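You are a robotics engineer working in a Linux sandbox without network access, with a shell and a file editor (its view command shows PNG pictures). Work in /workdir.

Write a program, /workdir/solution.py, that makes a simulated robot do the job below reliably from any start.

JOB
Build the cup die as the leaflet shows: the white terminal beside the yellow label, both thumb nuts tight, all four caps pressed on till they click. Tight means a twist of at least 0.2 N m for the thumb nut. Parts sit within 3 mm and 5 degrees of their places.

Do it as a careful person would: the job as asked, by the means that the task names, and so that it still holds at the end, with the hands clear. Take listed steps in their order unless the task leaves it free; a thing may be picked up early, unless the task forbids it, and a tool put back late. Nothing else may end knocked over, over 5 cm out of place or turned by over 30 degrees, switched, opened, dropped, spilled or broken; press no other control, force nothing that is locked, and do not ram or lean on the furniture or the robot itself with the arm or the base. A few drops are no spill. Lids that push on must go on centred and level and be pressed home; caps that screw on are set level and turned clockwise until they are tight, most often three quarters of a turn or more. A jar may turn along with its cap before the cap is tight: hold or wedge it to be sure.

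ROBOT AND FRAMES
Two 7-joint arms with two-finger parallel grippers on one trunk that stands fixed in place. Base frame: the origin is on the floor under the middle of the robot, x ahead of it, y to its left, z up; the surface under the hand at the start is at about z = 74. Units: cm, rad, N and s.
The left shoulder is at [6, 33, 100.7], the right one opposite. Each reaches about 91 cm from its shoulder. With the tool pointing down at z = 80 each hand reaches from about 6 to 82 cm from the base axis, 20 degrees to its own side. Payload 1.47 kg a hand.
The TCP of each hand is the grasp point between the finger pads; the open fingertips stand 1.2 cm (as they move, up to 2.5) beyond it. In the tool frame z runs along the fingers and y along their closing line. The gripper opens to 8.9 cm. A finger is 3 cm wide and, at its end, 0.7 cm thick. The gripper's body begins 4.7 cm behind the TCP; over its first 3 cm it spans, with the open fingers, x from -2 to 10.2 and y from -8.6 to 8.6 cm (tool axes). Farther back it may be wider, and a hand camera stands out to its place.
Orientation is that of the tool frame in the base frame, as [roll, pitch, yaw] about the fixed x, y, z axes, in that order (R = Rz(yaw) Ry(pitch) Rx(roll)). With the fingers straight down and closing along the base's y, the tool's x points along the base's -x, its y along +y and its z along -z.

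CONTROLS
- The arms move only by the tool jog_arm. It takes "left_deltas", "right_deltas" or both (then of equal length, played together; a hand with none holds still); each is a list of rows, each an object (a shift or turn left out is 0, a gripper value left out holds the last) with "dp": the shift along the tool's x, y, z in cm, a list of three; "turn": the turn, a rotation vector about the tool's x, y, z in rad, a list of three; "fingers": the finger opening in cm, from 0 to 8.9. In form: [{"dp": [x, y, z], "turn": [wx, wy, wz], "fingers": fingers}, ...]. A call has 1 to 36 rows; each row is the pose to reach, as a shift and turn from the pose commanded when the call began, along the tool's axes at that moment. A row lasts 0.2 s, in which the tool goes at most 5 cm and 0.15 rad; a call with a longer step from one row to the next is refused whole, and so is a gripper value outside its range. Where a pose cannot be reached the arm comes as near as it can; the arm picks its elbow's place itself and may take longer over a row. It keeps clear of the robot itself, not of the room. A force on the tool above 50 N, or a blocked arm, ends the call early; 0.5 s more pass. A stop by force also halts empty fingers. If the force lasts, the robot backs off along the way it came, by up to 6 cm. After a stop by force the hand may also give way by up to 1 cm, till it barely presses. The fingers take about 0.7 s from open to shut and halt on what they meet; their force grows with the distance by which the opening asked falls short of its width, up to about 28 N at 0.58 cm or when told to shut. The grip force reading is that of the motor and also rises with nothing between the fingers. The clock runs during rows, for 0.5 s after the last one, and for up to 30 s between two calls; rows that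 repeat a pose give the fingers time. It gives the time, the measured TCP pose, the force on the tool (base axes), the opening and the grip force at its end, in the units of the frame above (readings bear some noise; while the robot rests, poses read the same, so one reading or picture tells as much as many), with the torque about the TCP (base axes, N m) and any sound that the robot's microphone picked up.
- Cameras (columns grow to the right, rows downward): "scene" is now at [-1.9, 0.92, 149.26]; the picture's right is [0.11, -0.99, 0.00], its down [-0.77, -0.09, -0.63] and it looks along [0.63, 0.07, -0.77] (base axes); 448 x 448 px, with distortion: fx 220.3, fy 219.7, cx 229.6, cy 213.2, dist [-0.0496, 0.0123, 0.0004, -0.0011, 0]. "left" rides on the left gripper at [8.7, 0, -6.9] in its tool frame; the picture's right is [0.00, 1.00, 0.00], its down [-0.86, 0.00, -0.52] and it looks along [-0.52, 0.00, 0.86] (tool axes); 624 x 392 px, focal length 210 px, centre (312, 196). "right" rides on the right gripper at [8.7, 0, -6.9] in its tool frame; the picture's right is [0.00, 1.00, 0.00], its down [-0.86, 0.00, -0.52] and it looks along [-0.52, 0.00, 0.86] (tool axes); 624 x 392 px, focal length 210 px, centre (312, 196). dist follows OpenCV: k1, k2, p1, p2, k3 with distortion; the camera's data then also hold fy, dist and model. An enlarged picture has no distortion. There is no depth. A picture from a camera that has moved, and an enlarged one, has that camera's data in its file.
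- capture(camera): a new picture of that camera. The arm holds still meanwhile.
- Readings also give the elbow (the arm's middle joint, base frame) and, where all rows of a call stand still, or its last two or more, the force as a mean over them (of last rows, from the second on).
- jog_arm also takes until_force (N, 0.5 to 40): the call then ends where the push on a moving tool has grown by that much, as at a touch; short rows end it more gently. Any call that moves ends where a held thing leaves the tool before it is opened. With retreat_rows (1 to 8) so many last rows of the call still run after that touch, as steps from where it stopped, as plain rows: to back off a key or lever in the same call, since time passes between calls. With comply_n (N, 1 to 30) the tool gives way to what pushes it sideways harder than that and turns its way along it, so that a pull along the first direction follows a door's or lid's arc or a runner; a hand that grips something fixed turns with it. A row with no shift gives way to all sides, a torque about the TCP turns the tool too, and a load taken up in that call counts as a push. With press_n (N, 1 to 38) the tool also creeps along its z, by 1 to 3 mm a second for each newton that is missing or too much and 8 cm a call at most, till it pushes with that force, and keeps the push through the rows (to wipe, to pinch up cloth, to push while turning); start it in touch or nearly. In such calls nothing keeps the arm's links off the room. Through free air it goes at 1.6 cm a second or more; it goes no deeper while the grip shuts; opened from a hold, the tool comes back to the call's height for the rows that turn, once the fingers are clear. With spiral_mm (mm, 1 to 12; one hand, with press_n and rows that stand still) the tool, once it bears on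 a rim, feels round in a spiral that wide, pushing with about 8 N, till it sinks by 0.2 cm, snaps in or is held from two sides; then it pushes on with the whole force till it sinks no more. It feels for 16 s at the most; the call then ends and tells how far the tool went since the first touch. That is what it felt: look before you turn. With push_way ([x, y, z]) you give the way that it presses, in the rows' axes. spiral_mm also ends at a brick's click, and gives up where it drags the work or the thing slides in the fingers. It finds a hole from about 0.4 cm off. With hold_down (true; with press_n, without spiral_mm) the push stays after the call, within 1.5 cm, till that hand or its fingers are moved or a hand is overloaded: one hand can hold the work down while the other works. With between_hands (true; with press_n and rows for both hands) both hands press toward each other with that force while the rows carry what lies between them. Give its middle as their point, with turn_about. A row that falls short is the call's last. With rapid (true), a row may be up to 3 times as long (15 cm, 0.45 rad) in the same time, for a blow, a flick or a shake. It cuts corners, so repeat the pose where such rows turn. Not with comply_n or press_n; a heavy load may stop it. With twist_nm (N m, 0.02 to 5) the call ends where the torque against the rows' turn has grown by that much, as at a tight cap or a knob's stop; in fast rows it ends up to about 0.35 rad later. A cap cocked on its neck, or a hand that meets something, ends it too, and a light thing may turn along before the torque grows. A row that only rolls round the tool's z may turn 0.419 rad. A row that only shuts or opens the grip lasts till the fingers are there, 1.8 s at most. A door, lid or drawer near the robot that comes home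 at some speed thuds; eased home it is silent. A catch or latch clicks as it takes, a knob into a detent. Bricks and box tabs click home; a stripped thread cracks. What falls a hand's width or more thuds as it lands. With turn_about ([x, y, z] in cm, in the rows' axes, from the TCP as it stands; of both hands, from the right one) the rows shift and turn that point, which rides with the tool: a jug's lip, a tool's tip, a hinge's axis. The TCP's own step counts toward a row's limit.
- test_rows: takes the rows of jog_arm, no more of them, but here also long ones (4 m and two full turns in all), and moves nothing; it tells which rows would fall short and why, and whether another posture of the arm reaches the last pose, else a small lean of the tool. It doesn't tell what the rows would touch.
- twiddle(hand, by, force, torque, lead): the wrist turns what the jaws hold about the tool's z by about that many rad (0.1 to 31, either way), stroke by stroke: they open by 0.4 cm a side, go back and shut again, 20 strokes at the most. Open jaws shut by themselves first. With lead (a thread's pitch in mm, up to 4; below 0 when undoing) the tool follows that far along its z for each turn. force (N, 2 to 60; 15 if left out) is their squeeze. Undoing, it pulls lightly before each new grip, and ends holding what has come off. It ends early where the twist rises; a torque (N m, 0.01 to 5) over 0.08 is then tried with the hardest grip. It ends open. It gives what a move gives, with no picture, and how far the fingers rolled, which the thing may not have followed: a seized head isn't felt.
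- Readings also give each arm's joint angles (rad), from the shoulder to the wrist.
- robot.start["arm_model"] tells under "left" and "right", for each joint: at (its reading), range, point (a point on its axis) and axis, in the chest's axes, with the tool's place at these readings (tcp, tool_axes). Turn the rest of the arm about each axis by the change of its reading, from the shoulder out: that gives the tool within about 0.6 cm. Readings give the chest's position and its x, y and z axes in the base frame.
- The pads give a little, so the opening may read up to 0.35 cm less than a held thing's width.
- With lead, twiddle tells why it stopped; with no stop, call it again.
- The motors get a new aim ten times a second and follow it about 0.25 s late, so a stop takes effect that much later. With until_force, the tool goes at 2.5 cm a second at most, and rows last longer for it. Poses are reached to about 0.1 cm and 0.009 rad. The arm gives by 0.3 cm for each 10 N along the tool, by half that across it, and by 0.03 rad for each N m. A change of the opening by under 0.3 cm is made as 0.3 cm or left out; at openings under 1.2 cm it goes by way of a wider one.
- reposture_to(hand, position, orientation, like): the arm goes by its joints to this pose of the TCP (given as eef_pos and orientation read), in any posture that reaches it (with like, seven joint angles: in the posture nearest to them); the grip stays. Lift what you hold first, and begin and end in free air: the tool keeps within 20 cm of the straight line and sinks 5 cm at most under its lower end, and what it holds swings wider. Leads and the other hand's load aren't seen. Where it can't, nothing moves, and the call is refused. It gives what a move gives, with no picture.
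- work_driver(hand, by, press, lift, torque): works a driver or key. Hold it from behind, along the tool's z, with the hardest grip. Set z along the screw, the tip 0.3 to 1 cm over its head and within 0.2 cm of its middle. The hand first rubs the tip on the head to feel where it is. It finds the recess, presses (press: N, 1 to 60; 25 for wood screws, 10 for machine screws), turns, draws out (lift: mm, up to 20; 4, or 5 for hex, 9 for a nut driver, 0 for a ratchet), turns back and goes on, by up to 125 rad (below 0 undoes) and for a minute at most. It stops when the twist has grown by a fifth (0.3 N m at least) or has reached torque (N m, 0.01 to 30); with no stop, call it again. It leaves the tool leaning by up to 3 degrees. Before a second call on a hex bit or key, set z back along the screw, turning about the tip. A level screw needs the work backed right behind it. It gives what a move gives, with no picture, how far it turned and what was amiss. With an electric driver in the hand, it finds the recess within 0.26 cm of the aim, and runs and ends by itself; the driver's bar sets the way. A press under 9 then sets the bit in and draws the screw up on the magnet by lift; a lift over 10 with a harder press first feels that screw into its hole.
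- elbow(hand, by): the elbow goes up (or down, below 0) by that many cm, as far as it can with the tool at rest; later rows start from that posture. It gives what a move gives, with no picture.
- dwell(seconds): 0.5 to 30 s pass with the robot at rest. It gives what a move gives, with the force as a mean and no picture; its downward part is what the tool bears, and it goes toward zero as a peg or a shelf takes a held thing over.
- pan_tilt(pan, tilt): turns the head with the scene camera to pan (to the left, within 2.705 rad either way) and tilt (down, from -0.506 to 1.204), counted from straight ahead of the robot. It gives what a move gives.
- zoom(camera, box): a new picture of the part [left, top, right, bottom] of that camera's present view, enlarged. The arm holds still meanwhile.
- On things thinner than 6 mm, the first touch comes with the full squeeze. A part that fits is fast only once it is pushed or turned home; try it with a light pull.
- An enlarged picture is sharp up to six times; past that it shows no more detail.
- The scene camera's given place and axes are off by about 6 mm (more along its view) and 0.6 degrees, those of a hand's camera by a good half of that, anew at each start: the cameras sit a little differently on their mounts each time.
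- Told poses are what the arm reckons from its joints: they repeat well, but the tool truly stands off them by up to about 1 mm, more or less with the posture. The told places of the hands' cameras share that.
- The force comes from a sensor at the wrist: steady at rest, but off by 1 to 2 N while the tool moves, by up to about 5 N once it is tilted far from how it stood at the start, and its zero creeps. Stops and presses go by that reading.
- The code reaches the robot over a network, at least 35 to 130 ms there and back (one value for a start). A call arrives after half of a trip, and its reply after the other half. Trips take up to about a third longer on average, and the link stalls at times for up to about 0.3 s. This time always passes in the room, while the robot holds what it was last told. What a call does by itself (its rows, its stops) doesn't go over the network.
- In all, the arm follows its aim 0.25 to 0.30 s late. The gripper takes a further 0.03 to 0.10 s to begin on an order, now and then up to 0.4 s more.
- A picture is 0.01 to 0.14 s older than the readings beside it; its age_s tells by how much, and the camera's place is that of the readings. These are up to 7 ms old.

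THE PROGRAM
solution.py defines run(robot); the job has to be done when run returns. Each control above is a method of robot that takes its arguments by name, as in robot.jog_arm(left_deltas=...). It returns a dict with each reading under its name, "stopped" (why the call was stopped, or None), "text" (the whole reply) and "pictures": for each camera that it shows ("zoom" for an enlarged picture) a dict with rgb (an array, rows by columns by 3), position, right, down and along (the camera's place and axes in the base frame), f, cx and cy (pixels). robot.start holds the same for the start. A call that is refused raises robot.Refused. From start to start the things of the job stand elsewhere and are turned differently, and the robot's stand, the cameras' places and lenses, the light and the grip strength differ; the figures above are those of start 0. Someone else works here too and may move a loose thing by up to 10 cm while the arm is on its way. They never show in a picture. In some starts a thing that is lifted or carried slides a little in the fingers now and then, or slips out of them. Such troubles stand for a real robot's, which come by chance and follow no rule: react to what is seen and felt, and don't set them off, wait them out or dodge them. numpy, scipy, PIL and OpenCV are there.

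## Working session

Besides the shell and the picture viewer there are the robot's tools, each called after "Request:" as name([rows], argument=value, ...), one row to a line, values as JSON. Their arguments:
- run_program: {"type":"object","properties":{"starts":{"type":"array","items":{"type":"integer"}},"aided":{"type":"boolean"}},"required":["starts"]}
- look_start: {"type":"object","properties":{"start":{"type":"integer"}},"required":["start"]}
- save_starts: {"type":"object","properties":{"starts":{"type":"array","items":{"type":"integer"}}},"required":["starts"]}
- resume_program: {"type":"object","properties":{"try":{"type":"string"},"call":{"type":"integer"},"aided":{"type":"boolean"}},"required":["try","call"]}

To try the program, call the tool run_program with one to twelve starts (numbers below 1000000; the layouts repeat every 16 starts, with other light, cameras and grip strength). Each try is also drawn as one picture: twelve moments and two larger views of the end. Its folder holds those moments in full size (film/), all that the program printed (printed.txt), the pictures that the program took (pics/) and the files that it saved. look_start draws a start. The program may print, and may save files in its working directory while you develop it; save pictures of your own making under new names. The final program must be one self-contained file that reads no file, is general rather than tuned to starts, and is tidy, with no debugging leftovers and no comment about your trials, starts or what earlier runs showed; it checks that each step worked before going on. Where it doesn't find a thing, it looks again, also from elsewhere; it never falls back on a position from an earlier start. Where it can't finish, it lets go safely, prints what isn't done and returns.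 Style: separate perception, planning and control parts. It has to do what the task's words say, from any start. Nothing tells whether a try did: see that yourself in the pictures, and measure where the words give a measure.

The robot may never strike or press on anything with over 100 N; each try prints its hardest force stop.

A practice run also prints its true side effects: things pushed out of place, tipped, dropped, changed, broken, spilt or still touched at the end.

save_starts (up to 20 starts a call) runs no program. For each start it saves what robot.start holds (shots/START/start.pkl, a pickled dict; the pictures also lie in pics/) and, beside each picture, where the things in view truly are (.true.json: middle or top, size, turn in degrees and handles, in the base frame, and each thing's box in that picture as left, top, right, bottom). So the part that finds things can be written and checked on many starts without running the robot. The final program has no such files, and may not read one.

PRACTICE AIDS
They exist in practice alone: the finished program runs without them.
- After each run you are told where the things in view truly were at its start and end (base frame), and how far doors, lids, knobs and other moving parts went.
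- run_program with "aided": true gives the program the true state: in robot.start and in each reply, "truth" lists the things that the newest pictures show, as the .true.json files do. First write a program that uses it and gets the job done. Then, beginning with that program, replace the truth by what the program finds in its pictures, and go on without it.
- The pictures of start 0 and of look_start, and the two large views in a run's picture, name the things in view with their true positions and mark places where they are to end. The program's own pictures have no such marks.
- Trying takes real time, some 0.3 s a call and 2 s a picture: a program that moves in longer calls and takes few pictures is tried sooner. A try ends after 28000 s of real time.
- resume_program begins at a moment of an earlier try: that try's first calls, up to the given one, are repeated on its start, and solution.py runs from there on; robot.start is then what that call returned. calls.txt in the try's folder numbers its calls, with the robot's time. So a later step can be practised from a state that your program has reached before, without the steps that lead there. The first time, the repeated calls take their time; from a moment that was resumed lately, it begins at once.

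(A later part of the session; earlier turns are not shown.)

```bash
cd /workdir && md5sum solution.py final_v3.py runs/037_start112/solution.py runs/039_start124/solution.py; ls -d runs/037_* runs/039_*; for d in runs/037_* runs/039_*; do echo "== $d"; tail -n 2 $d/printed.txt; done
```

```text
93901017b647e6b3b3b340c582a3dbd2  solution.py
93901017b647e6b3b3b340c582a3dbd2  final_v3.py
93901017b647e6b3b3b340c582a3dbd2  runs/037_start112/solution.py
93901017b647e6b3b3b340c582a3dbd2  runs/039_start124/solution.py
runs/037_start112
runs/037_start113
runs/037_start114
runs/037_start115
runs/037_start116
runs/037_start117
runs/037_start118
runs/037_start119
runs/039_start120
runs/039_start121
runs/039_start122
runs/039_start123
runs/039_start124
runs/039_start125
runs/039_start126
runs/039_start127
== runs/037_start112
heater plate: the heater plate doesn't go in
The cup die is built.
== runs/037_start113
left pillar cap: the right hand didn't get to its goal (stopped in row 8 (right hand): the held thing left the tool; the commanded pose is now the measured one)
The cup die is built.
== runs/037_start114
left draw ring: the left hand didn't get to its goal (stopped in row 8 (left hand): the held thing left the tool; the commanded pose is now the measured one)
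The cup die is built.
== runs/037_start115
The cup die is built.
== runs/037_start116
insulating plate: the left hand didn't get to its goal (stopped in row 9 (left hand): the held thing left the tool; the commanded pose is now the measured one)
The cup die is built.
== runs/037_start117
left thumb nut: the thumb nut isn't where it was
The cup die is built.
== runs/037_start118
The cup die is built.
== runs/037_start119
right thumb nut: the right hand didn't get to its goal (stopped in row 6 (right hand): the held thing left the tool; the commanded pose is now the measured one)
The cup die is built.
== runs/039_start120
right ejector plug: the right hand didn't get to its goal (stopped in row 14 (right hand): the held thing left the tool; the commanded pose is now the measured one)
The cup die is built.
== runs/039_start121
The cup die is built.
== runs/039_start122
left draw ring: the right hand didn't get to its goal (stopped in row 9 (right hand): the held thing left the tool; the commanded pose is now the measured one)
The cup die is built.
== runs/039_start123
insulating plate: the left hand didn't get to its goal (stopped in row 2 (left hand): the held thing left the tool; the commanded pose is now the measured one)
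The cup die is built.
== runs/039_start124
punch plate: the left hand didn't get to its goal (stopped in row 7 (left hand): the held thing left the tool; the commanded pose is now the measured one)
The cup die is built.
== runs/039_start125
The cup die is built.
== runs/039_start126
The cup die is built.
== runs/039_start127
left thumb nut: the right hand didn't get to its goal (stopped in row 15 (right hand): the held thing left the tool; the commanded pose is now the measured one)
The cup die is built.
```

View /workdir/runs/039_start124/film.png

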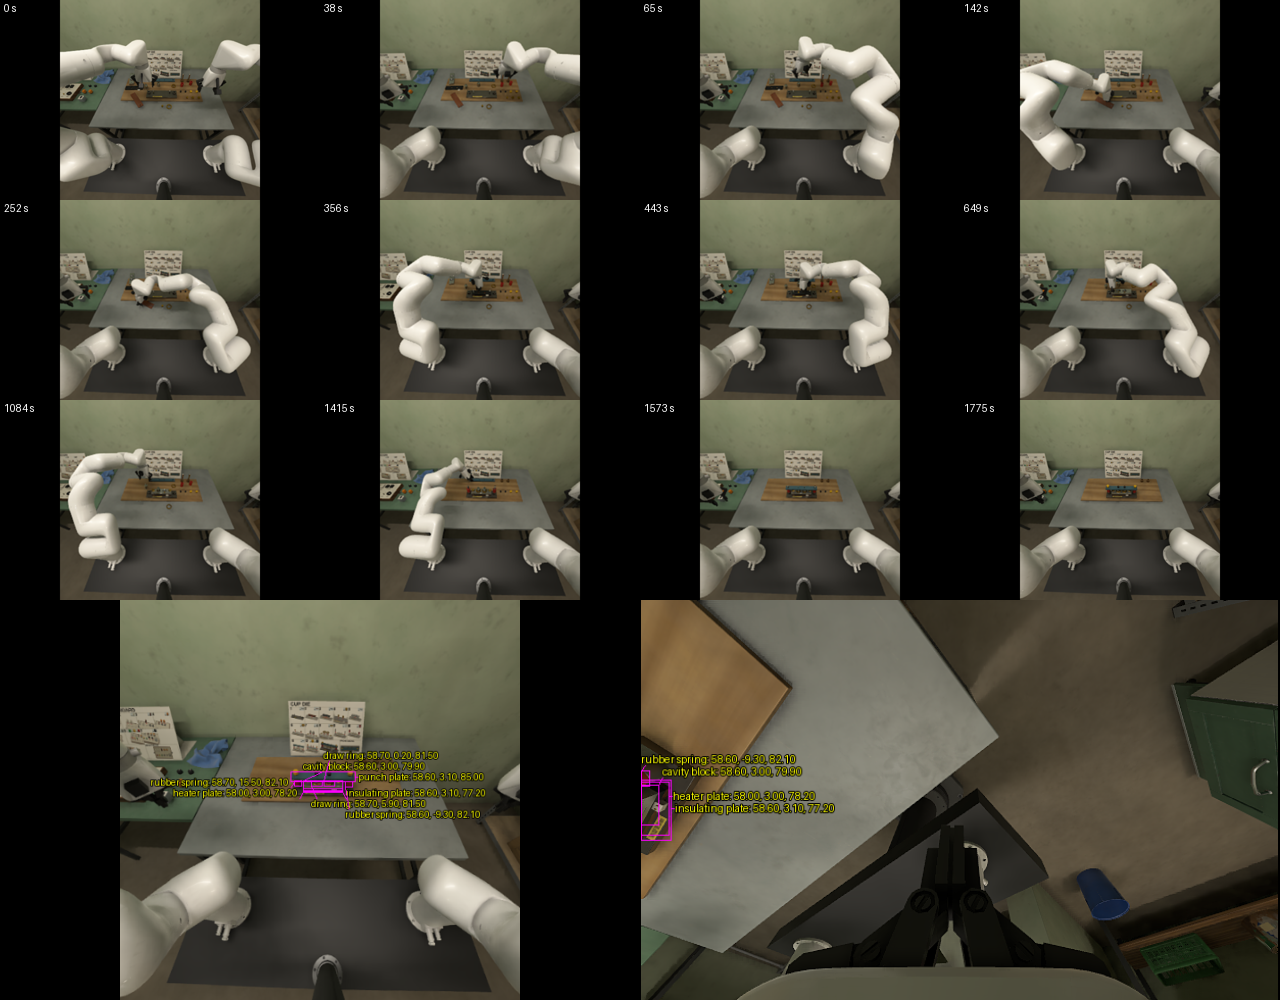

